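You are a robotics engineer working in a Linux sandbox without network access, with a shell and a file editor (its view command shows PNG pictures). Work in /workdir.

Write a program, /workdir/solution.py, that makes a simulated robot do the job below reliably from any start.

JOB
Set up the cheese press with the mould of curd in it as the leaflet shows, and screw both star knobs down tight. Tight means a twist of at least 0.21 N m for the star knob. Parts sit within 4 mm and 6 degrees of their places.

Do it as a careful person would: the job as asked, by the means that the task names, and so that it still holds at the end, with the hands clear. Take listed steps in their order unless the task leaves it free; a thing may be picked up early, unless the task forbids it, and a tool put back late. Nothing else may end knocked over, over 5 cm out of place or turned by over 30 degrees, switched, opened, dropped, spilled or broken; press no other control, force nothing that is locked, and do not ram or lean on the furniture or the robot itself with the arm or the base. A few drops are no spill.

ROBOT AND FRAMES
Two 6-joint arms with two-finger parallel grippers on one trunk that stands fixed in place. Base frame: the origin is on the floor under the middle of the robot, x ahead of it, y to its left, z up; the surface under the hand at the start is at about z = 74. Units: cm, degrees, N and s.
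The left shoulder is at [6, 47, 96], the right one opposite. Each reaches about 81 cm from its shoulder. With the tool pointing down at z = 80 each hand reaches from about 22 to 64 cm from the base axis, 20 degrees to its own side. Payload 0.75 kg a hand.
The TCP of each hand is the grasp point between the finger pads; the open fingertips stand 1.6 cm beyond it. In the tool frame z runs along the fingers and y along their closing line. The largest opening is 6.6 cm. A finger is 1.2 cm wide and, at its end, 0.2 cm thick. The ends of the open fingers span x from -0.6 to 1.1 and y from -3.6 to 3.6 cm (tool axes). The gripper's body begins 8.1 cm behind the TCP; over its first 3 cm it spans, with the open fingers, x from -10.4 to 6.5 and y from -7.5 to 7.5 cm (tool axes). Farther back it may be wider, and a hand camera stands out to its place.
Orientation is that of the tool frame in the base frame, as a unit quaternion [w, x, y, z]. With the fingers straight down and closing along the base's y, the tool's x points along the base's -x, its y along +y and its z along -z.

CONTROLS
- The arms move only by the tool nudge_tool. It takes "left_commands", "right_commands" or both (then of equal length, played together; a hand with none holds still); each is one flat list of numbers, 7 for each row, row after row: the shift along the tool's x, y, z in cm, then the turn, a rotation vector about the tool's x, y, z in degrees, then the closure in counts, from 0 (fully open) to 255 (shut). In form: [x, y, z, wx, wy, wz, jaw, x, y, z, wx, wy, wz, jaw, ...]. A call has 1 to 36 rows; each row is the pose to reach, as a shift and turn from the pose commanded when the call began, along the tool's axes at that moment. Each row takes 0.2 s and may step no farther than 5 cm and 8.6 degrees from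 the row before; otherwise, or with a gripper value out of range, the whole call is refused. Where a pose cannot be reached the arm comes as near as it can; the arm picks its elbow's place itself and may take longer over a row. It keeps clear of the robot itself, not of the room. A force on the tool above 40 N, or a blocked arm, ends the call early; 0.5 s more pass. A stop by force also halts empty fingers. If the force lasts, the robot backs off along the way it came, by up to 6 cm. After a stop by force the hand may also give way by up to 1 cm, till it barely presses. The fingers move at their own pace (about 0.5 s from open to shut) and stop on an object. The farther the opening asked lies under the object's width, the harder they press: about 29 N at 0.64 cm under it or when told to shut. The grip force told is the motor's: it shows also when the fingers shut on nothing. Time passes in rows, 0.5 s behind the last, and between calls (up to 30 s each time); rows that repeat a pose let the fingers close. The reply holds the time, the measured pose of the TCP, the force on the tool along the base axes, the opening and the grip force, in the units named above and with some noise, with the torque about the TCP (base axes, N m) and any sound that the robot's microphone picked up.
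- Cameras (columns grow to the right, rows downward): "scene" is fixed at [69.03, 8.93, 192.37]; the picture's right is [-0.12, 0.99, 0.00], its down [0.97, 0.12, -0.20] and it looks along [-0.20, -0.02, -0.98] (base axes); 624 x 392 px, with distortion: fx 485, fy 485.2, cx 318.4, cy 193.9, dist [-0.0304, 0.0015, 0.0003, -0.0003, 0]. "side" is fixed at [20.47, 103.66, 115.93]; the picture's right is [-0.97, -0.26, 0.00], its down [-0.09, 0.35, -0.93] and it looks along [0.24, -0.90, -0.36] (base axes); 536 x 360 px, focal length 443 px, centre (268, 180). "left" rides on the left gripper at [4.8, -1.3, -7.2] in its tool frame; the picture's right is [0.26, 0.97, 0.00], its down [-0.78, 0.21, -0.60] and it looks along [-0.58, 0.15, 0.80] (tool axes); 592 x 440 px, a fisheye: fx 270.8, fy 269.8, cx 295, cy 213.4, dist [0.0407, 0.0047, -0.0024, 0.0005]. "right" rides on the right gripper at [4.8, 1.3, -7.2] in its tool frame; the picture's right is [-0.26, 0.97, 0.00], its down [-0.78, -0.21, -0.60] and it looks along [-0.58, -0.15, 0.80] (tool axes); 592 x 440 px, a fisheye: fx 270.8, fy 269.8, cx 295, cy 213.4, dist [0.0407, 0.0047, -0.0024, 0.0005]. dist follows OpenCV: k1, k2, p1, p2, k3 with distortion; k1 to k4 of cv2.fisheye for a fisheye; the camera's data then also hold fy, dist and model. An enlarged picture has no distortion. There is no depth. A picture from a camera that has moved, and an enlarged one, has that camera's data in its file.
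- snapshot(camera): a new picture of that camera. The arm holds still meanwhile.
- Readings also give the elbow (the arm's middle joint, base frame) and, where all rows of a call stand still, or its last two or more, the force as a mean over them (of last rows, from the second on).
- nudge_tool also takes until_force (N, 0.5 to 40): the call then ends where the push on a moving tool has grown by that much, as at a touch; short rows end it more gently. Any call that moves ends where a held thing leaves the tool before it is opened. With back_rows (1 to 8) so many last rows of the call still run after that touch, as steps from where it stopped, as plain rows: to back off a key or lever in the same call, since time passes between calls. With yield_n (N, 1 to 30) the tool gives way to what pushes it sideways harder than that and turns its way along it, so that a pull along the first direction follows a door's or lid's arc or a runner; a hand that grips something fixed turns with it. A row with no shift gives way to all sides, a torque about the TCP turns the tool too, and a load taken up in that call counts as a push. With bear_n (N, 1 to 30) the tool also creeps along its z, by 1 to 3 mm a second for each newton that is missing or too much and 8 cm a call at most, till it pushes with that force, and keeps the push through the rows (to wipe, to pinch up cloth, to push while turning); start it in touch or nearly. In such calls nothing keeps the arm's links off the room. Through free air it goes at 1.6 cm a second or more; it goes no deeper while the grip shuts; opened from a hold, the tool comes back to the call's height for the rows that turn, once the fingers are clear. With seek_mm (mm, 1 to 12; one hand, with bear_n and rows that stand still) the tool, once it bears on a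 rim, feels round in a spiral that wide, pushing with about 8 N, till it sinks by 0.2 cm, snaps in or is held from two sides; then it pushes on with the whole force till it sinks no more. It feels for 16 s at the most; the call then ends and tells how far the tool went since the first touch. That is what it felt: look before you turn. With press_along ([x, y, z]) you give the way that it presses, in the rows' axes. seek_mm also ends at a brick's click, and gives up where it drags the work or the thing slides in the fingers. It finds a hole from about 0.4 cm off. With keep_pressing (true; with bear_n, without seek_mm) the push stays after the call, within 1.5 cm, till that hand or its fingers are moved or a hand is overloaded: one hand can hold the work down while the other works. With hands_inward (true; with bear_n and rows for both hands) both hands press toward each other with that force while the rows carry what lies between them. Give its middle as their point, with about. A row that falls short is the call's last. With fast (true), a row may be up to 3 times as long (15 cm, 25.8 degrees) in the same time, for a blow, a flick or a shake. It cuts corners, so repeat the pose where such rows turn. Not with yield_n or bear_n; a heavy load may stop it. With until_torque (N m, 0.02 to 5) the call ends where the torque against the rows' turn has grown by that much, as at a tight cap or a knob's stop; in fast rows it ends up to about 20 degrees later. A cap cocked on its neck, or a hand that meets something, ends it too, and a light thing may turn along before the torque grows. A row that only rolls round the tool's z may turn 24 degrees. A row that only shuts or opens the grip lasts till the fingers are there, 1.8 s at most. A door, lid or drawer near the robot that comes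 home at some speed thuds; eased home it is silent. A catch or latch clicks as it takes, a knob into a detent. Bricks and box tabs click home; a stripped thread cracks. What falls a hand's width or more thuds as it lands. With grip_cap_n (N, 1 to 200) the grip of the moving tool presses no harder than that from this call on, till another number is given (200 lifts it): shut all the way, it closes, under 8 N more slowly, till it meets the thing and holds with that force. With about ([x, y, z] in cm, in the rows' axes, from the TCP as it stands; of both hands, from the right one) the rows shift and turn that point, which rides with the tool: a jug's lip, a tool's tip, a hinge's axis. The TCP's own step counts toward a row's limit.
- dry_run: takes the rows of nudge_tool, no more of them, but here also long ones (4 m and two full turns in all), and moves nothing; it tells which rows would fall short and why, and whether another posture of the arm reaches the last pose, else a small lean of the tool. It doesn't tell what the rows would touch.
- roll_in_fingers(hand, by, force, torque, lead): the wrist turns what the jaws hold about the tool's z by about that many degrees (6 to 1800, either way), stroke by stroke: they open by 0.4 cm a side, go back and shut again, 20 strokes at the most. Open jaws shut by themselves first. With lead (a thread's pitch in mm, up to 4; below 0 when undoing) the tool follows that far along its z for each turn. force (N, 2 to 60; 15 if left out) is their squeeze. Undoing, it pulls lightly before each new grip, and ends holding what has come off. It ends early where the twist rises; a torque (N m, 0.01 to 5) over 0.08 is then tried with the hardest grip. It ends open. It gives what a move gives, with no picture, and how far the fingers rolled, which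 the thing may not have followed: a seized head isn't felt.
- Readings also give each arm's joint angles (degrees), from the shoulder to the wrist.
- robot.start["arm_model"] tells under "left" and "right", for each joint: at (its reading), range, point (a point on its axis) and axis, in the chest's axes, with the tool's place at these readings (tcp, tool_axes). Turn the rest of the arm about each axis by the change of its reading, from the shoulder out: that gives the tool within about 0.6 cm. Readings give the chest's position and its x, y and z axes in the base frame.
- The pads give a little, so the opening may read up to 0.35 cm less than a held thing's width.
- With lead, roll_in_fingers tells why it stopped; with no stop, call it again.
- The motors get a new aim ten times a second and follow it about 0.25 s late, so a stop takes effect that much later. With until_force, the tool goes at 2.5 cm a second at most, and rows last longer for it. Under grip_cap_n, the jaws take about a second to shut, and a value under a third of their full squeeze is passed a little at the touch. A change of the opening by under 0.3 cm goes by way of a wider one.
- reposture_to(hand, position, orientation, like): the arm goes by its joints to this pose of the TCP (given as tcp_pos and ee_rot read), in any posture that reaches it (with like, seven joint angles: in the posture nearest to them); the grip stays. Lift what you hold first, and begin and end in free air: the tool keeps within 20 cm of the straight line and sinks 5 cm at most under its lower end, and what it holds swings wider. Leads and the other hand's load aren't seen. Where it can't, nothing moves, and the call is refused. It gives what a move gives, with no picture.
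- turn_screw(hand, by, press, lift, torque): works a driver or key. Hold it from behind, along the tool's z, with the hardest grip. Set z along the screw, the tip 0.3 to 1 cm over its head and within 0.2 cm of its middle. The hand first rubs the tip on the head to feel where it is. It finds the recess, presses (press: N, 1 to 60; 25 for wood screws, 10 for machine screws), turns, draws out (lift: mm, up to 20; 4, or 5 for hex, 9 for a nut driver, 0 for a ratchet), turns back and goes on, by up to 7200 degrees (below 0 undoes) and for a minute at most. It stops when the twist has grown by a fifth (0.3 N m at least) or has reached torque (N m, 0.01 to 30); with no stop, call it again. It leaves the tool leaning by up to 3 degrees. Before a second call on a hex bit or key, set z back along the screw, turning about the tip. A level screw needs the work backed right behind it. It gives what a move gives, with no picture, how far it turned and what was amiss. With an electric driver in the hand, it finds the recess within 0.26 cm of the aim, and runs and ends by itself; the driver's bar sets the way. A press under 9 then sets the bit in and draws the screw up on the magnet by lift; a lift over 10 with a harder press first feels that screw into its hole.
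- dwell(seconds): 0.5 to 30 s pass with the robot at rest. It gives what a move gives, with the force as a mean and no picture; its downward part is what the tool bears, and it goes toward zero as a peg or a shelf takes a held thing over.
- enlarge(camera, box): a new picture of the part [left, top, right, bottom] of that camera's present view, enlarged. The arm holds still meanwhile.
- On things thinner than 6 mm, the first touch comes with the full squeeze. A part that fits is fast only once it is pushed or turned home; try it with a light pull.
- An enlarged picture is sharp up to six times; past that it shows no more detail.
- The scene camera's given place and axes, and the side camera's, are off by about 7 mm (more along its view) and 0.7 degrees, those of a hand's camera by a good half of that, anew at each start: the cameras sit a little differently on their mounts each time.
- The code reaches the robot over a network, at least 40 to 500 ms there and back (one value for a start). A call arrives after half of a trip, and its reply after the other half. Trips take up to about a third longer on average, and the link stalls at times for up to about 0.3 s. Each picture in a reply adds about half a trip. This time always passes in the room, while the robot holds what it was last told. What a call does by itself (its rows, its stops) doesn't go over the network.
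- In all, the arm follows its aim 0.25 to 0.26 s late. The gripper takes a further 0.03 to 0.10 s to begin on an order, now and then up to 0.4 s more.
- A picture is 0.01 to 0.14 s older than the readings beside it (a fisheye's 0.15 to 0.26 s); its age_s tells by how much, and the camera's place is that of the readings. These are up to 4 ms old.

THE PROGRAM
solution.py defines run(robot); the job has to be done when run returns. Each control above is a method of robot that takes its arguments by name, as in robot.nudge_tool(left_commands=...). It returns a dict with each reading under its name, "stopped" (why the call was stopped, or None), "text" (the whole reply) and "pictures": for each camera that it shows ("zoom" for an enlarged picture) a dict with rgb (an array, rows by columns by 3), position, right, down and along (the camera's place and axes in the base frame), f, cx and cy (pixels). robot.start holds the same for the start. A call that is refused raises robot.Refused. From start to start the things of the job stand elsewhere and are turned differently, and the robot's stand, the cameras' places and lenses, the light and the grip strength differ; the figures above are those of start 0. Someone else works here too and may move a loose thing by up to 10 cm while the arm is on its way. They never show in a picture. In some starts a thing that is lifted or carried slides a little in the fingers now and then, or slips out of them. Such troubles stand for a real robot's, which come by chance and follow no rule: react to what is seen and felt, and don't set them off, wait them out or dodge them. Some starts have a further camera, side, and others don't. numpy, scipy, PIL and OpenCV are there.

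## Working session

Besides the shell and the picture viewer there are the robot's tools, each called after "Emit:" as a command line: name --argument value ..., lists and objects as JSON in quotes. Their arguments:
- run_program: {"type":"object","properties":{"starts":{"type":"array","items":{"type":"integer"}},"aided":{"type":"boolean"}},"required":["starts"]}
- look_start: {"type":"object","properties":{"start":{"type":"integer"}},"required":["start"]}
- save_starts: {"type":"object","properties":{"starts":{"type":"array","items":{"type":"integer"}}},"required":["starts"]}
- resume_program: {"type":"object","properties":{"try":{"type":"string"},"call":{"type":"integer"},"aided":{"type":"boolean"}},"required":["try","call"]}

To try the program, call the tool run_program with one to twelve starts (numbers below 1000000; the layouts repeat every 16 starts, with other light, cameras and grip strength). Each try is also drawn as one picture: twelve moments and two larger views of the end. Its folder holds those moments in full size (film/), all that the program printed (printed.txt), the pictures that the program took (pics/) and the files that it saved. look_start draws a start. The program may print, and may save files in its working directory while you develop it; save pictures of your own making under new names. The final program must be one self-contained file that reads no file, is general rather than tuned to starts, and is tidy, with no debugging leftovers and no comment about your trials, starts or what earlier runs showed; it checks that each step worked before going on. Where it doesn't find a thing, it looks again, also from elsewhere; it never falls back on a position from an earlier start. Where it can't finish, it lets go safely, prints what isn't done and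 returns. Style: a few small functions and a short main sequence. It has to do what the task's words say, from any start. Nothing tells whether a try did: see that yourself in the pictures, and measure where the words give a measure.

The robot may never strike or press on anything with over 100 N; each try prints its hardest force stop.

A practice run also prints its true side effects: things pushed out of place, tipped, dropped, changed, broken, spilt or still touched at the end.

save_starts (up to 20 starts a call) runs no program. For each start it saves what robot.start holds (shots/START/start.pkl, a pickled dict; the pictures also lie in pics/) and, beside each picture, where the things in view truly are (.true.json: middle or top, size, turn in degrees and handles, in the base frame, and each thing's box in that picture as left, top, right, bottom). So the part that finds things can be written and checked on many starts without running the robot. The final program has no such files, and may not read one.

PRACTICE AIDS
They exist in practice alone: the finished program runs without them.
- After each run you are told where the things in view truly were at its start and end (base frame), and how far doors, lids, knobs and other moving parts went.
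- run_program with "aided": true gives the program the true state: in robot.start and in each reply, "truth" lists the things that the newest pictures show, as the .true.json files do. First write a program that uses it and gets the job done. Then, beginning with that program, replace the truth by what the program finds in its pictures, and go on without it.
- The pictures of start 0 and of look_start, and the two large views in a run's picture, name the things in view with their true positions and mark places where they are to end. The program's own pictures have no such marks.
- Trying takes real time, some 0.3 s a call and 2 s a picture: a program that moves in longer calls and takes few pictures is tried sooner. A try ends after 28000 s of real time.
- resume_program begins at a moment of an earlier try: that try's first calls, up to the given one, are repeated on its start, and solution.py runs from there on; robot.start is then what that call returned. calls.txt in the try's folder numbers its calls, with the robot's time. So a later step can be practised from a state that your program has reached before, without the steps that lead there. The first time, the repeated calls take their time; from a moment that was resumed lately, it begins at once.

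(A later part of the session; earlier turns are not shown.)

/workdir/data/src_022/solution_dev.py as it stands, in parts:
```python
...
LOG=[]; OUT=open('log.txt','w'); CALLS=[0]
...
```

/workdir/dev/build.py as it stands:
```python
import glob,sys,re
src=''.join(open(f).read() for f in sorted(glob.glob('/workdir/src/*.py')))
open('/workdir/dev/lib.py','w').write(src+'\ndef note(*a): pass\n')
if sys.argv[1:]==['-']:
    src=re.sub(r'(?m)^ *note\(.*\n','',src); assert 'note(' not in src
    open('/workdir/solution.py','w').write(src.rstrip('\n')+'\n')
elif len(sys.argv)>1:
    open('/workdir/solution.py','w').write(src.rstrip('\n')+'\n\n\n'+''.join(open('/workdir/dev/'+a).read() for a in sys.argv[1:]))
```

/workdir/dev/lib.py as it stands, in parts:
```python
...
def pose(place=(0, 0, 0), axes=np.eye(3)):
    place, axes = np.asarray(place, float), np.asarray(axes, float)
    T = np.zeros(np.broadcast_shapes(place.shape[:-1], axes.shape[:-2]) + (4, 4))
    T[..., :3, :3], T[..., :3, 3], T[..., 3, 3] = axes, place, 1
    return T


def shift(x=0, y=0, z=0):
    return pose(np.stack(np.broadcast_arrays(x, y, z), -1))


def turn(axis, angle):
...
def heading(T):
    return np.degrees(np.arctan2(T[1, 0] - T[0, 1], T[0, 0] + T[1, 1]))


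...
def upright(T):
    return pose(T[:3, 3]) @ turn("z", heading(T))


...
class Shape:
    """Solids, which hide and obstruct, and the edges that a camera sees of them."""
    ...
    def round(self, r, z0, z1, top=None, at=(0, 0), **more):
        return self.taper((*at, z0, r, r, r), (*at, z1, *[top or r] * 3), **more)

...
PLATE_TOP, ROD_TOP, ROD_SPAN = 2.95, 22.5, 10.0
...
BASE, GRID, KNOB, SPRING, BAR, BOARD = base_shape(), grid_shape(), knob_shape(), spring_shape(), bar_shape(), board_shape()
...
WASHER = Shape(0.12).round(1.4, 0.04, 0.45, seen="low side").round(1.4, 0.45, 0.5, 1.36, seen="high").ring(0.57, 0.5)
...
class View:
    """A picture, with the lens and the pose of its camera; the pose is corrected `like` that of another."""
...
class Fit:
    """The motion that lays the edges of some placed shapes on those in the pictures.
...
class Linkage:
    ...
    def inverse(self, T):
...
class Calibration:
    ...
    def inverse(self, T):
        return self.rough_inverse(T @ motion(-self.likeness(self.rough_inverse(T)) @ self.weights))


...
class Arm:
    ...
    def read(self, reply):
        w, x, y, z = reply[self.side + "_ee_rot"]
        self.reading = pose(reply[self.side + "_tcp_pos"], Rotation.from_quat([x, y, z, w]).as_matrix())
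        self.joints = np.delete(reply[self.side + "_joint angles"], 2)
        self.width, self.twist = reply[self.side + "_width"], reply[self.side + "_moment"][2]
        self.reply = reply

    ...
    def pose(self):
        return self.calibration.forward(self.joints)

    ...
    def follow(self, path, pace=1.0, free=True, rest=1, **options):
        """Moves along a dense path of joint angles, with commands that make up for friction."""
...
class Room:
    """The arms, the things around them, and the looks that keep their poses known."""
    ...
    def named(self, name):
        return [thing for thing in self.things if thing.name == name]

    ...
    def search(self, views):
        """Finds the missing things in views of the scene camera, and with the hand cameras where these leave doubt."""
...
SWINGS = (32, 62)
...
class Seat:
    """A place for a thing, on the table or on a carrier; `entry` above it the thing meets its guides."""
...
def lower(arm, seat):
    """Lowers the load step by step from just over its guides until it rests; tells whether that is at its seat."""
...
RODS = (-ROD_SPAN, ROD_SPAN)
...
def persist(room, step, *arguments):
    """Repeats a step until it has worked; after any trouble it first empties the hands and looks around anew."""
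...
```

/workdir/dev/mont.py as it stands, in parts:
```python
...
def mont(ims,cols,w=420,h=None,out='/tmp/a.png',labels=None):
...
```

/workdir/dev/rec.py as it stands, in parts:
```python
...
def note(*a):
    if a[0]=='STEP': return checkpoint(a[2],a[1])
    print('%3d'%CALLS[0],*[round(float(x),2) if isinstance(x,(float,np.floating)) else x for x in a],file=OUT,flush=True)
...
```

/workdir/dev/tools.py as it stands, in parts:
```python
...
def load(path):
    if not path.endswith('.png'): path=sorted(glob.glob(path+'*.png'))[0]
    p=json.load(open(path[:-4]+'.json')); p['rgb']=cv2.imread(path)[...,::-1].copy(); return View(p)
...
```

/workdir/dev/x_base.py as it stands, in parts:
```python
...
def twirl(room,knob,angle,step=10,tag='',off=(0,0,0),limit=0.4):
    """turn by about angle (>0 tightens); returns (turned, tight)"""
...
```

```bash
cd /workdir; cat > /tmp/ecc2.py <<'E'
import sys,glob,pickle,re,numpy as np
from numpy.linalg import norm
np.set_printoptions(precision=1,suppress=True,linewidth=200)
rows=pickle.load(open('/tmp/rows.pkl','rb'))
for name,i,S,k,out in rows:
    d='runs/'+name; L=open(d+'/log.txt').read().splitlines(); LOG,FITS=pickle.load(open(d+'/log.pkl','rb'))
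    cur=None; P=[]; plan=None; order=0
    for l in L:
        m=re.search(r'PLAN (.*?) \[(.*?)\] (\w+) lean (\S+) .* to \[(.*?)\]',l)
        if m:
            cur=m[1]=='star knob' and norm(np.array(m[5].split(),float)[:2]-k)<1.5
            if cur: plan=(m[3],float(m[4])); P=[]
        if cur and 'LOWER' in l: low=l
        if cur and 'PULL' in l: P.append(l)
    c=int(P[-1].split()[0]); side=plan[0]
    f=lambda c:np.array(LOG[c][2][side+'_contact_force'])
    x=lambda c:np.array(LOG[c][2][side+'_tcp_pos'])
    print(name[2:3]+name[-2:],i,'S' if S else ' ',side[0],'%2d'%plan[1],len(P),re.search(r'\[.*?\]',low)[0].replace('  ',' '),'turnF',f(c-1),'tw %.2f'%LOG[c-1][2][side+'_moment'][2],'pullF',f(c),'dz %.2f'%(x(c)-x(c-1))[2])
E
python3 /tmp/ecc2.py
```

```text
159 0   l  0 1 [-0.06 -0.03 0.02] turnF [ 2.  -3.   0.9] tw 0.04 pullF [  7.9 -11.2 -14. ] dz 0.02
159 1   l 40 1 [-0.04 0.06 -0.03] turnF [-5.8  4.1  3. ] tw 0.10 pullF [ 6.1 -5.5 -9.4] dz 0.02
161 0   r  0 1 [-0.1 -0.03 0.15] turnF [-5.9 -8.5  0.3] tw 0.04 pullF [ 9.2  9.6 -7.1] dz -0.05
161 1 S r 50 1 [-0.02 0.  0.06] turnF [-4.8 -6.7  1.3] tw 0.14 pullF [  9.5   4.2 -12.2] dz -0.03
164 0   r 45 1 [0.08 0.07 0.37] turnF [ -6.6 -10.2  -1.5] tw 0.14 pullF [  1.7  -0.9 -19.2] dz 0.00
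164 1   l 40 1 [ 0.07 -0.  0.28] turnF [-9.9  6.2  1.3] tw 0.05 pullF [  6.   -2.2 -10.9] dz 0.02
165 0   r 40 2 [-0.15 -0.09 0.11] turnF [-4.1 -6.7  2.1] tw 0.12 pullF [ 12.2  10.  -11.2] dz 0.06
165 1   r  0 1 [-0.22 -0.02 0.04] turnF [-4.5 -5.6  2.8] tw 0.04 pullF [  4.1   7.8 -15.5] dz 0.04
166 0   r 15 1 [ 0.01 -0.01 0.05] turnF [-7.4 -5.3  2.5] tw 0.08 pullF [12.8  9.  -8.5] dz 0.01
166 1   r 50 1 [-0.04 0.  0.09] turnF [ 0.5 -3.5  2.5] tw 0.18 pullF [14.2 16.2 -5.2] dz 0.00
167 0   r  0 1 [-0.06 0.02 -0.05] turnF [2.7 3.5 6. ] tw 0.05 pullF [  9.6  10.8 -12.8] dz 0.00
167 1   r 25 1 [-0.09 -0.07 0.28] turnF [-5.6 -6.6  0. ] tw 0.03 pullF [  5.5   3.5 -13.3] dz 0.01
168 0   r  0 1 [0.  0.  0.08] turnF [ -2.3  -4.7 -13.1] tw 0.03 pullF [  3.8   3.2 -21.6] dz 0.02
168 1 S r 35 1 [-0.04 -0.09 -0.02] turnF [-3.1 -3.6  2.8] tw 0.05 pullF [ 10.7   7.8 -11.7] dz 0.03
170 0   r 25 1 [0.06 0.  0.24] turnF [-2.6 -5.8  0.5] tw 0.10 pullF [  3.8   5.5 -17.6] dz 0.01
170 1 S r 45 1 [-0.02 0.03 0.05] turnF [-7.4 -6.9  1.9] tw 0.05 pullF [  4.7   3.3 -10.9] dz 0.01
171 0   r 15 1 [ 0.12 -0.07 0.17] turnF [-0.6 -0.6  4.8] tw 0.09 pullF [ 6.6  8.5 -7.1] dz 0.01
171 1   r 50 1 [0.05 0.09 0.4 ] turnF [ -8.7 -11.5   1.4] tw 0.12 pullF [  3.8   3.2 -12.3] dz 0.02
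173 0   l 15 1 [0.06 0.09 0.06] turnF [-5.5  4.7 -0.9] tw 0.04 pullF [  5.   -7.6 -18.6] dz -0.01
173 1   r 25 1 [-0.02 -0.02 0.04] turnF [8.4 9.8 2.4] tw -0.01 pullF [12.1 15.2 -9.1] dz 0.01
174 0   r 50 1 [-0.04 0.05 -0.11] turnF [ -7.6 -13.2  -0.9] tw 0.12 pullF [ 7.9 12.2 -6.6] dz 0.03
174 1   r 10 1 [-0.11 -0.04 0.04] turnF [-3.9 -3.6 -0.7] tw 0.02 pullF [11.6 10.1 -8.1] dz 0.03
179 0   l 30 1 [-0.02 0.15 0.06] turnF [-6.4  1.   1.6] tw 0.11 pullF [ 12.   -8.3 -12.9] dz -0.02
179 1   l 10 1 [-0.03 -0.01 0.05] turnF [ 2.2 -4.   3.5] tw 0.07 pullF [  7.5 -12.  -10.7] dz -0.01
468 0   r  0 1 [ 0.07 -0.01 0.04] turnF [-0.9 -0.7 -9.2] tw 0.09 pullF [  4.6   7.3 -20.5] dz 0.01
468 1   r 35 1 [-0.08 0.  0.15] turnF [-4.  -3.4  4.2] tw 0.06 pullF [11.7  9.8 -7.2] dz 0.01
469 0   r 35 1 [ 0.01 -0.  0.09] turnF [-8.6 -5.9  6.2] tw 0.03 pullF [  8.7   6.1 -11.2] dz -0.01
469 1   r 25 1 [-0.11 0.01 0.04] turnF [-2.9 -5.3  6.4] tw 0.13 pullF [  9.5  13.4 -13. ] dz -0.02
472 0   l 15 1 [ 0.07 0.06 -0.05] turnF [-6.2  4.4  3. ] tw 0.03 pullF [ 10.4 -10.6 -10.5] dz 0.03
472 1   r  5 1 [ 0.02 0.02 -0.04] turnF [-8.  -8.5  2.2] tw 0.10 pullF [10.4  9.2 -6.5] dz -0.02
475 0   l 40 1 [0.07 0.04 0.05] turnF [-7.   5.7  3. ] tw 0.08 pullF [ 11.1 -10.1 -10.7] dz 0.02
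475 1   l 20 1 [ 0.11 -0.04 0.18] turnF [ 0.6 -2.6  5.6] tw 0.05 pullF [  6.1 -10.5  -8.7] dz 0.01
476 0   r 25 1 [ 0.1 -0.05 0. ] turnF [-0.2 -3.9  6.3] tw 0.10 pullF [ 7.4  7.5 -8.2] dz -0.01
476 1   r 20 1 [-0.09 0.04 -0.01] turnF [-5.9 -5.1  2.6] tw 0.06 pullF [14.1  9.5 -7.6] dz -0.01
477 0   r  0 1 [-0.06 -0.08 0.13] turnF [-1.8 -2.2 -9.7] tw 0.03 pullF [  0.4  -0.2 -23.5] dz -0.02
477 1   r 50 1 [-0.02 0.03 0.17] turnF [-4.3 -4.2 -0.7] tw 0.12 pullF [ 8.   7.5 -8.9] dz -0.06
478 0   l 20 1 [-0.08 0.06 0.13] turnF [-6.2  3.3  3.9] tw 0.06 pullF [12.7 -7.6 -9.2] dz 0.03
478 1   r 45 1 [ 0.03 -0.04 0.34] turnF [-8.5 -9.9  0.8] tw 0.09 pullF [  6.7   4.9 -14. ] dz 0.05
480 0   r 45 1 [ 0.19 -0.13 0.36] turnF [-6.6 -8.   0.2] tw 0.12 pullF [  9.5  11.4 -13.5] dz -0.01
480 1   l 40 1 [-0.03 0.02 -0.04] turnF [-10.7   4.1   3.7] tw 0.07 pullF [  6.5  -4.9 -14.5] dz 0.01
481 0   r 40 2 [ 0.05 -0.06 0.07] turnF [-6.3 -7.   2.4] tw 0.08 pullF [  7.6   5.4 -14.5] dz 0.08
481 1 S r  0 1 [-0.05 -0.04 0.14] turnF [-3.5 -5.5  5.2] tw 0.06 pullF [ 3.7  9.1 -8. ] dz 0.03
482 0   r 15 1 [-0.02 0.02 0.07] turnF [-6.6 -5.9  2.1] tw 0.06 pullF [  6.1   3.3 -12.7] dz 0.02
482 1   r 50 1 [-0.04 0.01 0.03] turnF [ -9.4 -12.4   3.7] tw 0.15 pullF [ 5.6  9.  -5.9] dz 0.00
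483 0 S r 25 1 [-0.05 0.09 0.09] turnF [-7.1 -7.4  0.6] tw 0.07 pullF [  7.    4.7 -16.7] dz 0.01
483 1   r  0 1 [0.05 0.02 0.15] turnF [3.2 1.2 3.8] tw 0.09 pullF [  7.8   8.3 -10.6] dz 0.01
484 0 S r 35 1 [-0.02 -0.03 -0.03] turnF [-8.2 -6.7  2.7] tw 0.06 pullF [10.7  9.6 -5.9] dz 0.01
484 1   r  0 1 [0.04 0.02 0.08] turnF [ -1.1  -3.4 -15.9] tw 0.02 pullF [  5.    5.8 -21.5] dz 0.01
```

```bash
cd /workdir; cat > /tmp/m1.py <<'E'
import sys,glob,pickle,re,numpy as np
sys.path.insert(0,'dev'); from mont import mont
from numpy.linalg import norm
rows=pickle.load(open('/tmp/rows.pkl','rb'))
ims=[];lab=[]
sel=[r for r in rows if r[2]]+[r for r in rows if not r[2] and r[0] in('031_start70','034_start83','034_start84','034_start69','034_start81')]
for name,i,S,k,out in sel:
    ims.append(sorted(glob.glob(f'runs/{name}/pics/{out["washer"][1]:03d}_*.png'))[0]); lab.append(name[-2:]+('S' if S else 'H'))
for name,i,S,k,out in sel:
    d='runs/'+name; LOG,FITS=pickle.load(open(d+'/log.pkl','rb')); L=open(d+'/log.txt').read().splitlines()
    last=max(int(l.split()[0]) for l in L if 'CHECKPOINT' in l)
    C=sorted({c for c,n,T0,T,V in FITS if c>last and n=='star knob' and norm(T0[:2,3]-k)<3})
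    ims.append(sorted(glob.glob(f'{d}/pics/{C[1]:03d}_*.png'))[0]); lab.append(name[-2:]+('S' if S else 'H'))
mont(ims,6,260,260,labels=lab)
E
python3 /tmp/m1.py
```

```text
Traceback (most recent call last):
  File "/tmp/m1.py", line 8, in <module>
    ims.append(sorted(glob.glob(f'runs/{name}/pics/{out["washer"][1]:03d}_*.png'))[0]); lab.append(name[-2:]+('S' if S else 'H'))
               ~~~~~~~~~~~~~~~~~~~~~~~~~~~~~~~~~~~~~~~~~~~~~~~~~~~~~~~~~~~~~~~~~~~^^^
IndexError: list index out of range
```

View /tmp/a.png

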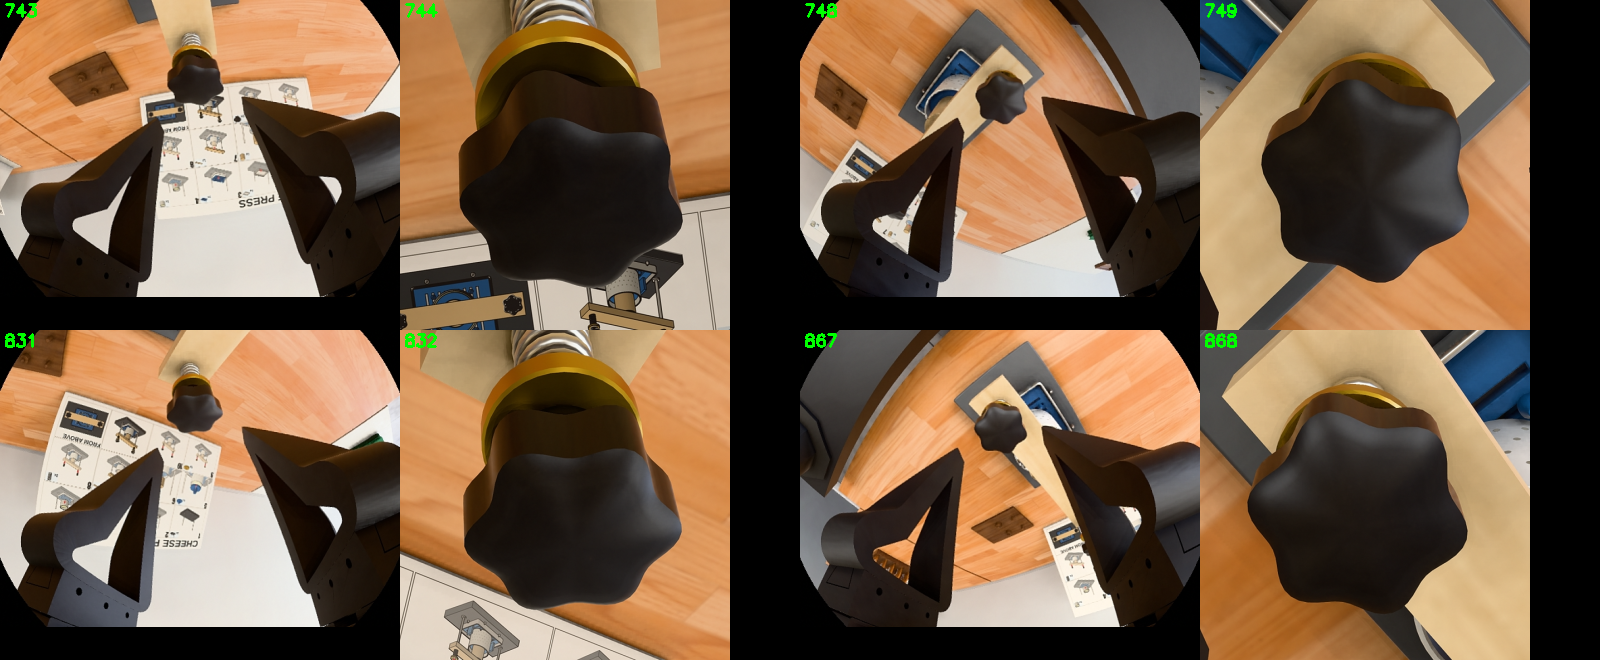

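```bash
cd /workdir; for d in runs/031_start{61,68,70} runs/034_start{69,81,83,84} runs/035_start70 runs/036_start70; do echo $d $(ls $d/pics | grep png | wc -l) $(ls $d/pics | grep png | head -3) $(ls $d/pics | grep png | tail -1); done; ls runs/031_start70/pics | grep png | tr '\n' ' ' | cut -c1-2500; ls runs/036_start70/pics | head
```

```text
runs/031_start61 162 000_left.png 000_right.png 000_scene.png 982_zoom.png
runs/031_start68 182 000_left.png 000_right.png 000_scene.png 992_zoom.png
runs/031_start70 177 000_left.png 000_right.png 000_scene.png 999_zoom.png
runs/034_start69 160 000_left.png 000_right.png 000_scene.png 999_zoom.png
runs/034_start81 174 000_left.png 000_right.png 000_scene.png 996_zoom.png
runs/034_start83 168 000_left.png 000_right.png 000_scene.png 969_zoom.png
runs/034_start84 156 000_left.png 000_right.png 000_scene.png 941_zoom.png
runs/035_start70 35 721_scene.png 725_right.png 726_zoom.png 962_scene.png
runs/036_start70 32 1001_right.png 1005_right.png 1006_zoom.png 972_right.png
000_left.png 000_right.png 000_scene.png 000_side.png 009_zoom.png 010_zoom.png 011_zoom.png 012_zoom.png 013_zoom.png 014_zoom.png 015_zoom.png 019_left.png 023_left.png 027_left.png 032_right.png 036_right.png 040_right.png 047_left.png 062_left.png 065_zoom.png 067_left.png 070_left.png 084_left.png 089_left.png 1004_right.png 1005_zoom.png 100_left.png 1016_right.png 1017_zoom.png 1021_right.png 1022_zoom.png 1038_right.png 1039_zoom.png 104_zoom.png 106_left.png 110_left.png 122_left.png 128_right.png 141_right.png 144_zoom.png 146_right.png 149_right.png 159_right.png 164_right.png 172_right.png 175_zoom.png 177_right.png 180_right.png 188_right.png 194_right.png 195_zoom.png 201_right.png 202_zoom.png 204_zoom.png 207_right.png 208_zoom.png 211_right.png 212_zoom.png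 227_right.png 228_zoom.png 235_left.png 242_left.png 246_left.png 249_left.png 258_right.png 264_right.png 266_zoom.png 268_right.png 272_right.png 288_right.png 292_right.png 293_zoom.png 306_right.png 307_zoom.png 309_zoom.png 311_right.png 312_zoom.png 315_right.png 316_zoom.png 328_right.png 329_zoom.png 334_right.png 335_zoom.png 342_right.png 343_zoom.png 345_zoom.png 347_right.png 348_zoom.png 351_right.png 352_zoom.png 367_right.png 368_zoom.png 373_right.png 374_zoom.png 380_right.png 381_zoom.png 384_zoom.png 386_right.png 387_zoom.png 390_right.png 391_zoom.png 403_right.png 404_zoom.png 409_right.png 410_zoom.png 419_right.png 420_zoom.png 422_zoom.png 424_right.png 425_zoom.png 428_right.png 429_zoom.png 441_right.png 442_zoom.png 446_right.png 447_zoom.png 456_right.png 457_zoom.png 460_zoom.png 462_right.png 463_zoom.png 466_right.png 467_zoom.png 483_right.png 484_zoom.png 496_right.png 497_zoom.png 499_zoom.png 501_right.png 502_zoom.png 505_right.png 506_zoom.png 519_right.png 520_zoom.png 593_right.png 594_zoom.png 721_right.png 722_zoom.png 761_right.png 762_zoom.png 780_right.png 781_zoom.png 785_right.png 786_zoom.png 812_right.png 813_zoom.png 817_right.png 818_zoom.png 829_right.png 830_zoom.png 834_right.png 835_zoom.png 847_right.png 848_zoom.png 852_right.png 853_zoom.png 925_right.png 926_zoom.png 940_right.png 941_zoom.png 945_right.png 946_zoom.png 948_zoom.png 949_zoom.png 950_zoom.png 951_zoom.png 952_zoom.png 953_zoom.png 954_zoom.png 958_right.png 959_zoom.png 977_right.png 978_zoom.png 982_right.png 983_zoom.png 998_right.png 999_zoom.png 
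1001_right.json
1001_right.png
1005_right.json
1005_right.png
1006_zoom.json
1006_zoom.png
1007_right.json
1007_right.png
1049_right.json
1049_right.png
```

```bash
cd /workdir; cat > dev/pics.py <<'E'
import glob,pickle,os,cv2,numpy as np
def load(name):
    d='/workdir/runs/'+name; LOG,FITS=pickle.load(open(d+'/log.pkl','rb'))
    F=sorted((int(os.path.basename(f).split('_')[0]),f) for f in glob.glob(d+'/pics/*.png')); F=[f for n,f in F if n>0]
    C=[i for i,(n,k,r) in enumerate(LOG) if n in('snapshot','enlarge')]
    assert len(C)==len(F),(name,len(C),len(F))
    return LOG,FITS,dict(zip(C,F))
def picture(LOG,files,c):
    p=dict(list(LOG[c][2]['pictures'].values())[0]); p['rgb']=cv2.imread(files[c])[...,::-1]; return p
E
cat > /tmp/m1.py <<'E'
import sys,glob,pickle,re,numpy as np
sys.path.insert(0,'dev'); from mont import mont; import pics
from lib import *
np.set_printoptions(precision=2,suppress=True,linewidth=200)
rows=pickle.load(open('/tmp/rows.pkl','rb'))
ims=[];lab=[];res=[]
for name,i,S,k,out in rows:
    LOG,FITS,files=pics.load(name); o={}
    base=[T for c,n,T0,T,V in FITS if n=='base' and abs(T0[2,3]-74)<.01][-1]
    for part,shape,z in(('washer',WASHER,94.95),('spring',SPRING,91.75)):
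        c=out[part][1]; F=[f for f in FITS if f[0]==c and f[1]==part]
        if not F: o[part]=np.nan*np.ones(2); continue
        _,_,T0,T,V=F[0]; v=View(pics.picture(LOG,files,c)); v.pose=V[0]
        rod=Shape(0.05,detail=0.02).round(0.37,z-74+(0.5 if part=='washer' else 3.2),ROD_TOP-0.1,seen='side').round(0.37,ROD_TOP-0.1,ROD_TOP,0.31,seen='high')
        R0=pose([*T0[:2,3],74]); W0=pose([*T0[:2,3],z])
        fr=Fit([(rod,R0)],[.1,.1,0,0,0,0],R0,[v]); fw=Fit([(shape,W0)],[.15,.15,0,0,0,0],W0,[v],[(rod,R0,0.05)])
        o[part]=(fw.pose-fr.pose)[:2,3]; o[part+'m']=(fr.match,fw.match)
        if part=='washer' and (S or len(ims)<18 and name[2]=='4'): ims.append(files[c]); lab.append(name[-2:]+('S' if S else 'H'))
    h=heading(base); r=lambda e:(turn('z',-h)[:2,:2]@e)
    print(name[2]+name[-2:],i,'S' if S else ' ','h%4.0f'%h,'side %+d'%np.sign((inv(base)@[*k,0,1])[0]),'washer',r(o['washer']),'%.2f'%norm(o['washer']),'spring',r(o['spring']),'%.2f'%norm(o['spring']),np.round(o.get('washerm',0),1),np.round(o.get('springm',0),1))
mont(ims,7,220,220,labels=lab)
E
python3 dev/build.py >/dev/null; python3 /tmp/m1.py
```

```text
159 0   h 158 side +1 washer [ 0.04 -0.04] 0.06 spring [ 0.05 -0.05] 0.07 [0.8 0.8] [0.7 0.7]
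159 1   h 158 side -1 washer [-0.01  0.06] 0.07 spring [0.02 0.09] 0.10 [0.6 0.8] [0.5 0.6]
161 0   h  14 side -1 washer [ 0.05 -0.03] 0.05 spring [0.04 0.01] 0.04 [0.7 0.7] [0.7 0.7]
161 1 S h  14 side +1 washer [-0.   -0.01] 0.01 spring [ 0.01 -0.04] 0.04 [0.6 0.9] [0.6 0.6]
164 0   h  85 side -1 washer [0.   0.08] 0.08 spring [-0.07 -0.1 ] 0.12 [0.6 0.9] [0.7 0.8]
164 1   h  85 side +1 washer [-0.03  0.13] 0.14 spring [ 0.13 -0.03] 0.13 [0.6 0.7] [0.6 0.6]
165 0   h   5 side +1 washer [-0.02 -0.04] 0.04 spring [-0.12 -0.03] 0.12 [0.7 0.4] [0.7 0.8]
165 1   h   5 side -1 washer [ 0.06 -0.1 ] 0.11 spring [0.05 0.11] 0.13 [0.7 0.6] [0.7 0.7]
166 0   h  91 side -1 washer [ 0.08 -0.03] 0.09 spring [0.07 0.  ] 0.07 [0.6 0.6] [0.6 0.8]
166 1   h  91 side +1 washer [0.04 0.06] 0.07 spring [-0.02 -0.01] 0.02 [0.7 0.8] [0.7 0.8]
167 0   h  12 side -1 washer [0.05 0.01] 0.05 spring [ 0.01 -0.03] 0.03 [0.7 0.8] [0.6 0.7]
167 1   h  12 side +1 washer [ 0.02 -0.12] 0.12 spring [-0.08 -0.02] 0.09 [0.6 0.7] [0.6 0.7]
168 0   h  -1 side -1 washer [0.   0.12] 0.12 spring [-0.02 -0.  ] 0.02 [0.6 0.7] [0.7 0.7]
168 1 S h  -1 side +1 washer [-0.04 -0.05] 0.07 spring [0.04 0.05] 0.06 [0.6 0.8] [0.7 0.8]
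170 0   h 160 side +1 washer [0.08 0.1 ] 0.13 spring [0.04 0.05] 0.06 [0.7 0.7] [0.7 0.8]
170 1 S h 160 side -1 washer [-0.12 -0.01] 0.12 spring [-0.13 -0.04] 0.14 [0.7 0.4] [0.7 0.7]
171 0   h  35 side -1 washer [-0.08  0.01] 0.08 spring [0.05 0.01] 0.05 [0.5 0.7] [0.7 0.7]
171 1   h  35 side +1 washer [-0.04  0.03] 0.05 spring [0.34 0.21] 0.40 [0.5 0.8] [0.6 0.7]
173 0   h  81 side +1 washer [-0.03 -0.06] 0.07 spring [-0.01 -0.02] 0.02 [0.6 0.8] [0.7 0.7]
173 1   h  81 side -1 washer [0.1  0.02] 0.10 spring [ 0.04 -0.08] 0.09 [0.7 0.7] [0.8 0.7]
174 0   h  84 side +1 washer [-0.06 -0.  ] 0.06 spring [-0.01  0.01] 0.01 [0.7 0.8] [0.7 0.7]
174 1   h  84 side -1 washer [-0.01 -0.08] 0.08 spring [ 0.05 -0.1 ] 0.11 [0.6 0.7] [0.7 0.7]
179 0   h   2 side +1 washer [-0.06 -0.11] 0.13 spring [ 0.02 -0.03] 0.03 [0.6 0.8] [0.6 0.8]
179 1   h   2 side -1 washer [-0.07 -0.14] 0.15 spring [0.07 0.03] 0.07 [0.7 0.8] [0.7 0.7]
468 0   h  -1 side -1 washer [-0.01  0.12] 0.12 spring [0.01 0.06] 0.06 [0.6 0.5] [0.8 0.8]
468 1   h  -1 side +1 washer [0.04 0.01] 0.04 spring [0.1 0.1] 0.14 [0.6 0.5] [0.7 0.7]
469 0   h  10 side +1 washer [0.04 0.09] 0.10 spring [0.03 0.01] 0.03 [0.6 0.5] [0.6 0.7]
469 1   h  10 side -1 washer [0.03 0.07] 0.08 spring [ 0.1  -0.06] 0.12 [0.7 0.6] [0.9 0.8]
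472 0   h  88 side +1 washer [-0.09  0.07] 0.11 spring [-0.11  0.05] 0.12 [0.6 0.7] [0.7 0.6]
472 1   h  88 side -1 washer [-0.21  0.21] 0.30 spring [ 0.   -0.01] 0.01 [0.6 0.7] [0.8 0.7]
475 0   h 159 side -1 washer [0.02 0.11] 0.11 spring [0.06 0.23] 0.24 [0.6 0.8] [0.6 0.6]
475 1   h 159 side +1 washer [-0.02  0.06] 0.06 spring [0.01 0.03] 0.04 [0.6 0.8] [0.7 0.7]
476 0   h   1 side -1 washer [ 0.02 -0.03] 0.03 spring [-0.15 -0.07] 0.16 [0.7 0.8] [0.6 0.7]
476 1   h   1 side +1 washer [-0.09 -0.05] 0.10 spring [-0.07 -0.04] 0.08 [0.6 0.8] [0.7 0.8]
477 0   h  14 side -1 washer [-0.02  0.02] 0.03 spring [-0.1   0.03] 0.10 [0.7 0.7] [0.8 0.8]
477 1   h  14 side +1 washer [-0.12 -0.03] 0.13 spring [0.17 0.06] 0.18 [0.6 0.7] [0.7 0.7]
478 0   h  93 side +1 washer [-0.05 -0.07] 0.09 spring [ 0.01 -0.06] 0.06 [0.7 0.6] [0.7 0.7]
478 1   h  93 side -1 washer [ 0.04 -0.02] 0.05 spring [ 0.03 -0.15] 0.15 [0.5 0.5] [0.7 0.7]
480 0   h  85 side -1 washer [0.02 0.08] 0.08 spring [-0.04  0.07] 0.08 [0.5 0.8] [0.6 0.8]
480 1   h  85 side +1 washer [-0.01  0.05] 0.05 spring [-0.01 -0.07] 0.07 [0.6 0.7] [0.8 0.7]
481 0   h   6 side +1 washer [-0.14 -0.11] 0.18 spring [0.04 0.09] 0.10 [0.6 0.8] [0.6 0.8]
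481 1 S h   6 side -1 washer [-0.11 -0.03] 0.12 spring [-0.22 -0.07] 0.23 [0.7 0.6] [0.6 0.7]
482 0   h  92 side -1 washer [ 0.08 -0.03] 0.09 spring [ 0.15 -0.19] 0.24 [0.7 0.7] [0.6 0.8]
482 1   h  92 side +1 washer [-0.05  0.11] 0.12 spring [-0.   -0.08] 0.08 [0.6 0.6] [0.6 0.7]
483 0 S h  12 side +1 washer [-0.01  0.03] 0.03 spring [0.14 0.02] 0.14 [0.6 0.8] [0.5 0.7]
483 1   h  12 side -1 washer [-0.02  0.08] 0.09 spring [-0.19 -0.07] 0.20 [0.7 0.7] [0.7 0.7]
484 0 S h  -0 side +1 washer [-0.05  0.05] 0.07 spring [0.   0.13] 0.13 [0.6 0.8] [0.7 0.8]
484 1   h  -0 side -1 washer [-0.07  0.05] 0.08 spring [0.04 0.13] 0.13 [0.7 0.7] [0.8 0.7]
```

View /tmp/a.png

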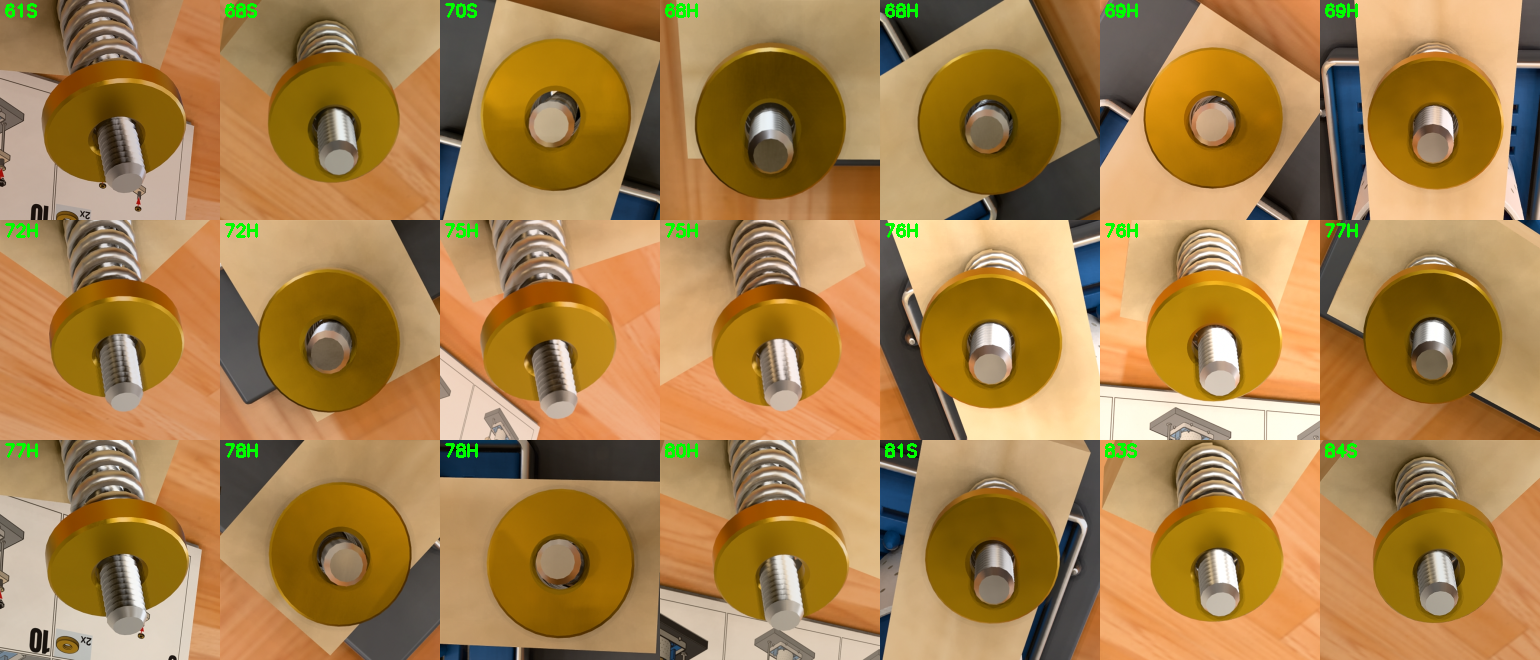

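```bash
cd /workdir; cat > /tmp/f1.py <<'E'
import sys,glob,pickle,re,numpy as np
sys.path.insert(0,'dev')
from numpy.linalg import norm
np.set_printoptions(precision=0,suppress=True,linewidth=200)
rows=pickle.load(open('/tmp/rows.pkl','rb')); R=[]
for name,i,S,k,out in rows:
    d='runs/'+name; L=open(d+'/log.txt').read().splitlines(); LOG,FITS=pickle.load(open(d+'/log.pkl','rb'))
    passes=[];new=True
    for l in L:
        if 'fit star knob' in l: new=True
        m=re.search(r'(\d+) STROKE (\w+) (\S+)',l)
        if m:
            if new: passes.append([]); new=False
            passes[-1].append((int(m[1]),m[2],float(m[3])))
        m=re.search(r'PLAN (.*?) \[(.*?)\] (\w+) lean (\S+) .* to \[(.*?)\]',l)
        if m:
            cur=m[1]=='star knob' and norm(np.array(m[5].split(),float)[:2]-k)<1.5
            if cur: ps=m[3]
        if 'PULL' in l and cur: pc=int(l.split()[0])
    P=passes[i]; side=P[0][1]; F=np.array([LOG[c][2][side+'_contact_force'] for c,_,_ in P])
    allF=np.array([LOG[c][2][side+'_contact_force'] for c in range(P[0][0],P[-1][0])])
    r=norm(k-[6,47 if ps=='left' else -47]); pf=np.array(LOG[pc][2][ps+'_contact_force'])
    R.append((F[:,2].min(),'%s %d %s lean %2.0f r %.0f pull %s | strokes Fz min %.0f mean %.0f max %.0f  all min %.0f max %.0f lat %.0f'%(name[2]+name[-2:],i,'S' if S else ' ',P[0][2],r,pf,F[:,2].min(),F[:,2].mean(),F[:,2].max(),allF[:,2].min(),allF[:,2].max(),norm(F[:,:2],axis=1).max())))
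for _,s in sorted(R): print(s)
E
python3 /tmp/f1.py
```

```text
475 1   lean  0 r 44 pull [  6. -10.  -9.] | strokes Fz min -14 mean -1 max 1  all min -22 max 2 lat 9
165 1   lean  0 r 49 pull [  4.   8. -16.] | strokes Fz min -9 mean -2 max 1  all min -7 max 7 lat 8
168 0   lean  0 r 43 pull [  4.   3. -22.] | strokes Fz min -7 mean -2 max 2  all min -7 max 2 lat 7
161 0   lean  0 r 48 pull [ 9. 10. -7.] | strokes Fz min -7 mean -1 max 2  all min -7 max 7 lat 14
171 0   lean  0 r 46 pull [ 7.  8. -7.] | strokes Fz min -6 mean -1 max 2  all min -6 max 4 lat 8
170 0   lean  0 r 48 pull [  4.   6. -18.] | strokes Fz min -6 mean -2 max 2  all min -6 max 9 lat 7
173 1   lean  5 r 51 pull [12. 15. -9.] | strokes Fz min -6 mean -3 max -0  all min -6 max 7 lat 10
167 1   lean 25 r 59 pull [  6.   4. -13.] | strokes Fz min -6 mean -2 max 0  all min -6 max 5 lat 12
173 0   lean  0 r 50 pull [  5.  -8. -19.] | strokes Fz min -5 mean -1 max 2  all min -5 max 6 lat 4
481 1 S lean  0 r 47 pull [ 4.  9. -8.] | strokes Fz min -5 mean -1 max 1  all min -5 max 5 lat 8
483 1   lean  0 r 41 pull [  8.   8. -11.] | strokes Fz min -5 mean 0 max 3  all min -5 max 3 lat 8
484 0 S lean 25 r 59 pull [11. 10. -6.] | strokes Fz min -5 mean -0 max 1  all min -8 max 5 lat 13
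174 1   lean 10 r 54 pull [12. 10. -8.] | strokes Fz min -5 mean -3 max 0  all min -5 max 5 lat 12
482 0   lean 15 r 57 pull [  6.   3. -13.] | strokes Fz min -4 mean -1 max 0  all min -17 max 6 lat 14
472 0   lean 15 r 55 pull [ 10. -11. -10.] | strokes Fz min -4 mean -0 max 0  all min -7 max 4 lat 13
179 0   lean 30 r 59 pull [ 12.  -8. -13.] | strokes Fz min -4 mean -1 max 0  all min -4 max 3 lat 9
480 1   lean 20 r 55 pull [  6.  -5. -14.] | strokes Fz min -4 mean -0 max 1  all min -4 max 8 lat 11
179 1   lean  0 r 44 pull [  8. -12. -11.] | strokes Fz min -4 mean 0 max 3  all min -4 max 3 lat 6
472 1   lean  5 r 50 pull [10.  9. -6.] | strokes Fz min -4 mean -1 max 1  all min -18 max 8 lat 10
164 0   lean 45 r 66 pull [  2.  -1. -19.] | strokes Fz min -4 mean -2 max 1  all min -4 max 3 lat 13
167 0   lean  0 r 42 pull [ 10.  11. -13.] | strokes Fz min -4 mean 0 max 2  all min -4 max 2 lat 8
171 1   lean 45 r 66 pull [  4.   3. -12.] | strokes Fz min -3 mean -1 max 0  all min -3 max 6 lat 12
166 0   lean 15 r 55 pull [13.  9. -8.] | strokes Fz min -3 mean -1 max 0  all min -3 max 7 lat 12
483 0 S lean 25 r 58 pull [  7.   5. -17.] | strokes Fz min -3 mean -0 max 1  all min -4 max 2 lat 12
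475 0   lean 40 r 62 pull [ 11. -10. -11.] | strokes Fz min -3 mean -1 max 1  all min -3 max 2 lat 12
174 0   lean 25 r 69 pull [ 8. 12. -7.] | strokes Fz min -3 mean -0 max 1  all min -3 max 7 lat 11
469 1   lean  0 r 44 pull [ 10.  13. -13.] | strokes Fz min -3 mean -0 max 2  all min -13 max 4 lat 11
477 0   lean  0 r 49 pull [  0.  -0. -24.] | strokes Fz min -2 mean 0 max 3  all min -17 max 3 lat 14
468 0   lean  0 r 43 pull [  5.   7. -20.] | strokes Fz min -2 mean 1 max 4  all min -4 max 4 lat 8
478 1   lean 45 r 63 pull [  7.   5. -14.] | strokes Fz min -2 mean 0 max 1  all min -4 max 4 lat 9
161 1 S lean 55 r 65 pull [ 10.   4. -12.] | strokes Fz min -2 mean 0 max 2  all min -2 max 2 lat 12
159 1   lean 40 r 63 pull [ 6. -6. -9.] | strokes Fz min -2 mean -1 max 1  all min -2 max 2 lat 9
476 0   lean  0 r 42 pull [ 7.  8. -8.] | strokes Fz min -2 mean -0 max 1  all min -21 max 10 lat 11
477 1   lean 50 r 67 pull [ 8.  8. -9.] | strokes Fz min -2 mean -0 max 1  all min -2 max 2 lat 19
484 1   lean  0 r 45 pull [  5.   6. -22.] | strokes Fz min -2 mean 0 max 3  all min -3 max 4 lat 6
480 0   lean 45 r 66 pull [ 10.  11. -14.] | strokes Fz min -1 mean -0 max 1  all min -9 max 2 lat 14
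159 0   lean  0 r 45 pull [  8. -11. -14.] | strokes Fz min -1 mean 0 max 2  all min -2 max 2 lat 3
478 0   lean 20 r 58 pull [13. -8. -9.] | strokes Fz min -1 mean -0 max 2  all min -4 max 6 lat 10
481 0   lean 40 r 62 pull [  8.   5. -14.] | strokes Fz min -1 mean 0 max 1  all min -2 max 4 lat 8
482 1   lean 50 r 69 pull [ 6.  9. -6.] | strokes Fz min -1 mean -0 max 1  all min -4 max 6 lat 14
165 0   lean 40 r 63 pull [ 12.  10. -11.] | strokes Fz min -1 mean -0 max 1  all min -2 max 3 lat 9
469 0   lean 35 r 61 pull [  9.   6. -11.] | strokes Fz min -1 mean -0 max 1  all min -5 max 3 lat 11
168 1 S lean 25 r 57 pull [ 11.   8. -12.] | strokes Fz min -1 mean -0 max 1  all min -4 max 5 lat 14
468 1   lean 25 r 57 pull [12. 10. -7.] | strokes Fz min -1 mean 0 max 1  all min -4 max 4 lat 12
164 1   lean 20 r 57 pull [  6.  -2. -11.] | strokes Fz min -1 mean 0 max 2  all min -3 max 2 lat 11
166 1   lean 50 r 67 pull [14. 16. -5.] | strokes Fz min -1 mean 0 max 1  all min -2 max 2 lat 13
170 1 S lean 25 r 57 pull [  5.   3. -11.] | strokes Fz min -1 mean -0 max 2  all min -2 max 4 lat 11
476 1   lean 20 r 56 pull [14. 10. -8.] | strokes Fz min -1 mean 0 max 1  all min -3 max 5 lat 12
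```

```bash
cd /workdir; for r in 031_start68 034_start68 034_start84 031_start61 034_start77 031_start65 034_start81 031_start67 034_start83 031_start70; do echo -n "$r: "; grep -E "PLAN (spring|washer|star)" runs/$r/log.txt | python3 -c "
import sys,re
for l in sys.stdin:
    m=re.search(r'PLAN (.*?) \[(.*?)\] (\w+) .* to \[(.*?)\]',l); a=[round(float(x)) for x in m[2].split()]; b=[round(float(x)) for x in m[4].split()]
    if b[2]>80: print('%s(%d,%d)>%d'%(m[1][:2],a[0],a[1],b[0]),end=' ')
print()"; done
```

```text
031_start68: sp(55,-26)>30 sp(49,-46)>50 wa(60,-36)>30 wa(65,-36)>50 st(38,-35)>30 st(72,-51)>50 
034_start68: sp(55,-26)>30 sp(49,-46)>50 wa(60,-36)>30 wa(65,-36)>50 st(38,-35)>30 st(72,-51)>50 
034_start84: sp(57,-25)>32 sp(51,-45)>52 wa(62,-35)>32 wa(67,-35)>52 st(39,-34)>32 st(74,-50)>52 
031_start61: sp(52,-61)>36 sp(46,-45)>55 wa(58,-44)>36 wa(53,-44)>55 st(59,-32)>36 st(57,-23)>55 
034_start77: sp(55,-61)>39 sp(49,-45)>58 wa(61,-44)>39 wa(56,-44)>58 st(62,-31)>39 st(60,-22)>58 
031_start65: sp(56,-49)>34 sp(34,-33)>54 wa(58,-35)>34 wa(53,-35)>54 st(45,-42)>34 st(59,-39)>54 
034_start81: sp(55,-49)>32 sp(33,-34)>52 wa(52,-35)>32 wa(57,-35)>52 st(44,-43)>32 st(58,-40)>52 
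031_start67: sp(48,-52)>32 sp(31,8)>51 wa(63,-42)>32 wa(58,-42)>51 st(59,-30)>32 st(66,-21)>51 
034_start83: sp(46,-51)>30 sp(31,8)>50 wa(61,-42)>30 wa(56,-42)>50 st(57,-30)>30 st(65,-21)>50 
031_start70: sp(41,-42)>50 sp(58,-27)>31 wa(51,-46)>50 wa(56,-46)>31 st(76,-48)>50 st(67,-29)>31 
```

```bash
cd /workdir; ls runs | cut -c1-3 | uniq -c | tr '\n' ' '; echo; grep -H "TRUTH" runs/0[12]*/log.txt | grep -E "washer|bar|spring" | sed 's/runs\///; s/\/log.txt//' | python3 -c "
import sys,re,collections
D=collections.OrderedDict()
for l in sys.stdin:
    r=l.split(':')[0]
    for n,z in re.findall(r\"\('(bar|spring|washer|block|follower)', \[[-\d.]+, [-\d.]+, ([\d.]+)\]\",l):
        if float(z)>84: D.setdefault(r,[]).append(n[:2]+z)
for r,v in D.items(): print(r,' '.join(v))
"
```

```text
      1 002       1 004       1 005       1 006       1 007       2 008       2 009      12 010       1 011       1 012       1 013       1 014       1 015       1 016       2 017       6 018       4 019       3 020       8 021      12 022       8 023       2 024       6 025      12 026       1 028       1 029       1 030      12 031       1 032       1 033      12 034       1 035       1 036 
017_start0 fo85.3 bl86.9 ba90.8 sp93.4 sp93.4 sp93.4 wa95.2 sp93.3 wa95.1
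017_start5 fo85.3 bl86.9 ba90.7 sp93.3 sp93.3 sp93.3 wa95.1 sp93.3 wa95.1 sp93.3 wa95.1 sp93.3 wa95.1
020_start4 fo85.3 bl86.9 ba90.7 sp93.3 sp93.3 sp93.3 wa95.1 sp93.3 wa95.1 sp93.3 wa95.1 sp93.3 wa95.1 sp93.3 wa95.1 sp93.3 wa95.1 sp93.2 wa95.0 sp93.4 wa95.2
020_start5 fo85.3 bl86.9 ba90.8 sp93.4 sp93.4 sp93.4 wa95.2 sp93.4 wa95.2 sp93.4 wa95.2
020_start8 fo85.3 bl86.9 ba90.7 sp93.2 sp93.4 sp93.3 wa95.1 sp93.2 wa95.1 sp93.4 wa95.2
021_start10 fo85.3 bl86.9 ba90.7 sp92.6 sp92.6 sp92.7 sp92.7 sp93.4 wa95.2 wa95.1 sp93.3 sp93.3 wa95.1 wa95.1 sp93.3 wa95.1 sp93.3 sp93.3 wa95.1 wa95.1 sp93.2 sp93.2 wa95.1 wa95.0 sp93.2 sp93.2 wa95.0 wa95.0 sp93.2 sp93.2 wa95.0 wa95.0 sp93.2 sp93.2 wa95.0
021_start12 fo85.3 bl86.9 ba90.8 sp93.4 sp93.4 wa95.2 sp93.4 sp93.4 wa95.2 wa95.2 sp93.4 sp93.4 wa95.2 wa95.2 sp93.4 sp93.4 wa95.2 wa95.2 sp93.4 sp93.4 wa95.2 wa95.2 sp93.4 sp93.4 wa95.2 wa95.2 sp93.4 sp93.4 wa95.2
021_start13 fo85.3 bl86.9 ba90.7 sp93.3 sp92.7 sp92.7 sp93.3 sp92.7 wa94.5 sp93.3 wa95.1 sp93.3 wa95.1 sp93.3 wa95.1 sp93.3 wa95.1 sp93.3 wa95.1 sp93.2 wa95.1 sp93.3 wa95.1 sp93.2 wa95.0 sp93.2 wa95.0 sp93.2 wa95.0 sp93.2 wa95.0 sp93.2 wa95.0 sp93.2 wa95.0
021_start14 fo85.3 bl86.9 ba90.8 sp93.4 sp93.4 wa95.2 sp93.4 sp93.4 wa95.2 wa95.2 sp93.4 sp93.4 wa95.2 sp93.3 wa95.1 wa95.1 sp93.3 sp93.2 wa95.1 wa95.1 sp93.2 sp93.2 wa95.0 wa95.0 sp93.2
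021_start6 fo85.3 bl86.9 ba90.7 sp93.3 sp92.7 sp93.3 wa95.1 wa95.1 sp93.3 sp93.3 wa95.1 wa95.1 sp93.3 wa95.1 sp93.3 sp93.3 wa95.1 wa95.1 sp93.3 sp93.2 wa95.1 wa95.0 sp93.2 sp93.2 wa95.0
021_start9 fo85.3 bl86.9 ba90.7 sp93.4 sp92.7 sp93.4 wa95.2 sp93.2 wa95.1
025_start0 fo85.3 bl86.9 ba90.7 sp93.4 sp93.3 sp93.3 wa95.1 sp93.3 wa95.1 sp93.3 wa95.1 sp93.3 wa95.1
025_start10 fo85.3 bl86.9 ba90.7 sp92.6 sp93.3 sp92.7 wa94.5 sp93.3 wa95.1 sp93.3 wa95.1
025_start2 fo85.3 bl86.9 ba90.7 sp92.7 sp93.3 sp92.7 wa94.5 sp93.3 wa95.1 sp93.3 wa95.1 sp93.3 wa95.1
025_start5 fo85.3 bl86.9 ba90.8 sp93.4 sp93.3 sp92.7 wa94.5 sp93.3 wa95.1 sp93.3 wa95.1
025_start8 fo85.3 bl86.9 ba90.7 sp93.3 sp93.3 wa95.1 sp93.3 sp93.3 wa95.1 wa95.1 sp93.3 sp93.3 wa95.1
```

```bash
cd /workdir; cat > dev/x_bare.py <<'E'
_catch=catch_thread
def gentle_catch(arm,seat):
    grip=arm.load.grip
    if not lower(arm,seat): return False
    start=shift(z=-0.4)@upright(arm.pose@grip)
    arm.follow(arm.calibration.inverse(start@turn("z",np.linspace(0,-2*SWINGS[0],31))@inv(grip)),0.6,False)
    return True
def main(robot):
    global catch_thread
    room=Room(robot); persist(room,Room.explore)
    seats=[Seat(shift(x,0,22.05),0.45,room.base) for x in RODS]
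    seats.sort(key=lambda s:s.pose[0,3]); seat=seats[0]
    if int(robot.start['left_tcp_pos'][0]*100)%2: catch_thread=gentle_catch; note('TWIRL gentle catch')
    persist(room,assemble,'star knob',seat,seat)
    knob=[t for t in room.named('star knob') if t.seated][0]
    d,tight=twirl(room,knob,1560,200,'down',limit=0.3)
    if not tight: d,tight=twirl(room,knob,240,20,'cross',limit=0.35)
    if not tight: d,tight=twirl(room,knob,840,200,'beyond',limit=0.3)
    if tight: twirl(room,knob,-20,5,'undo')
E
python3 dev/build.py rec.py x_base.py x_bare.py
```

```text
(no output)
```

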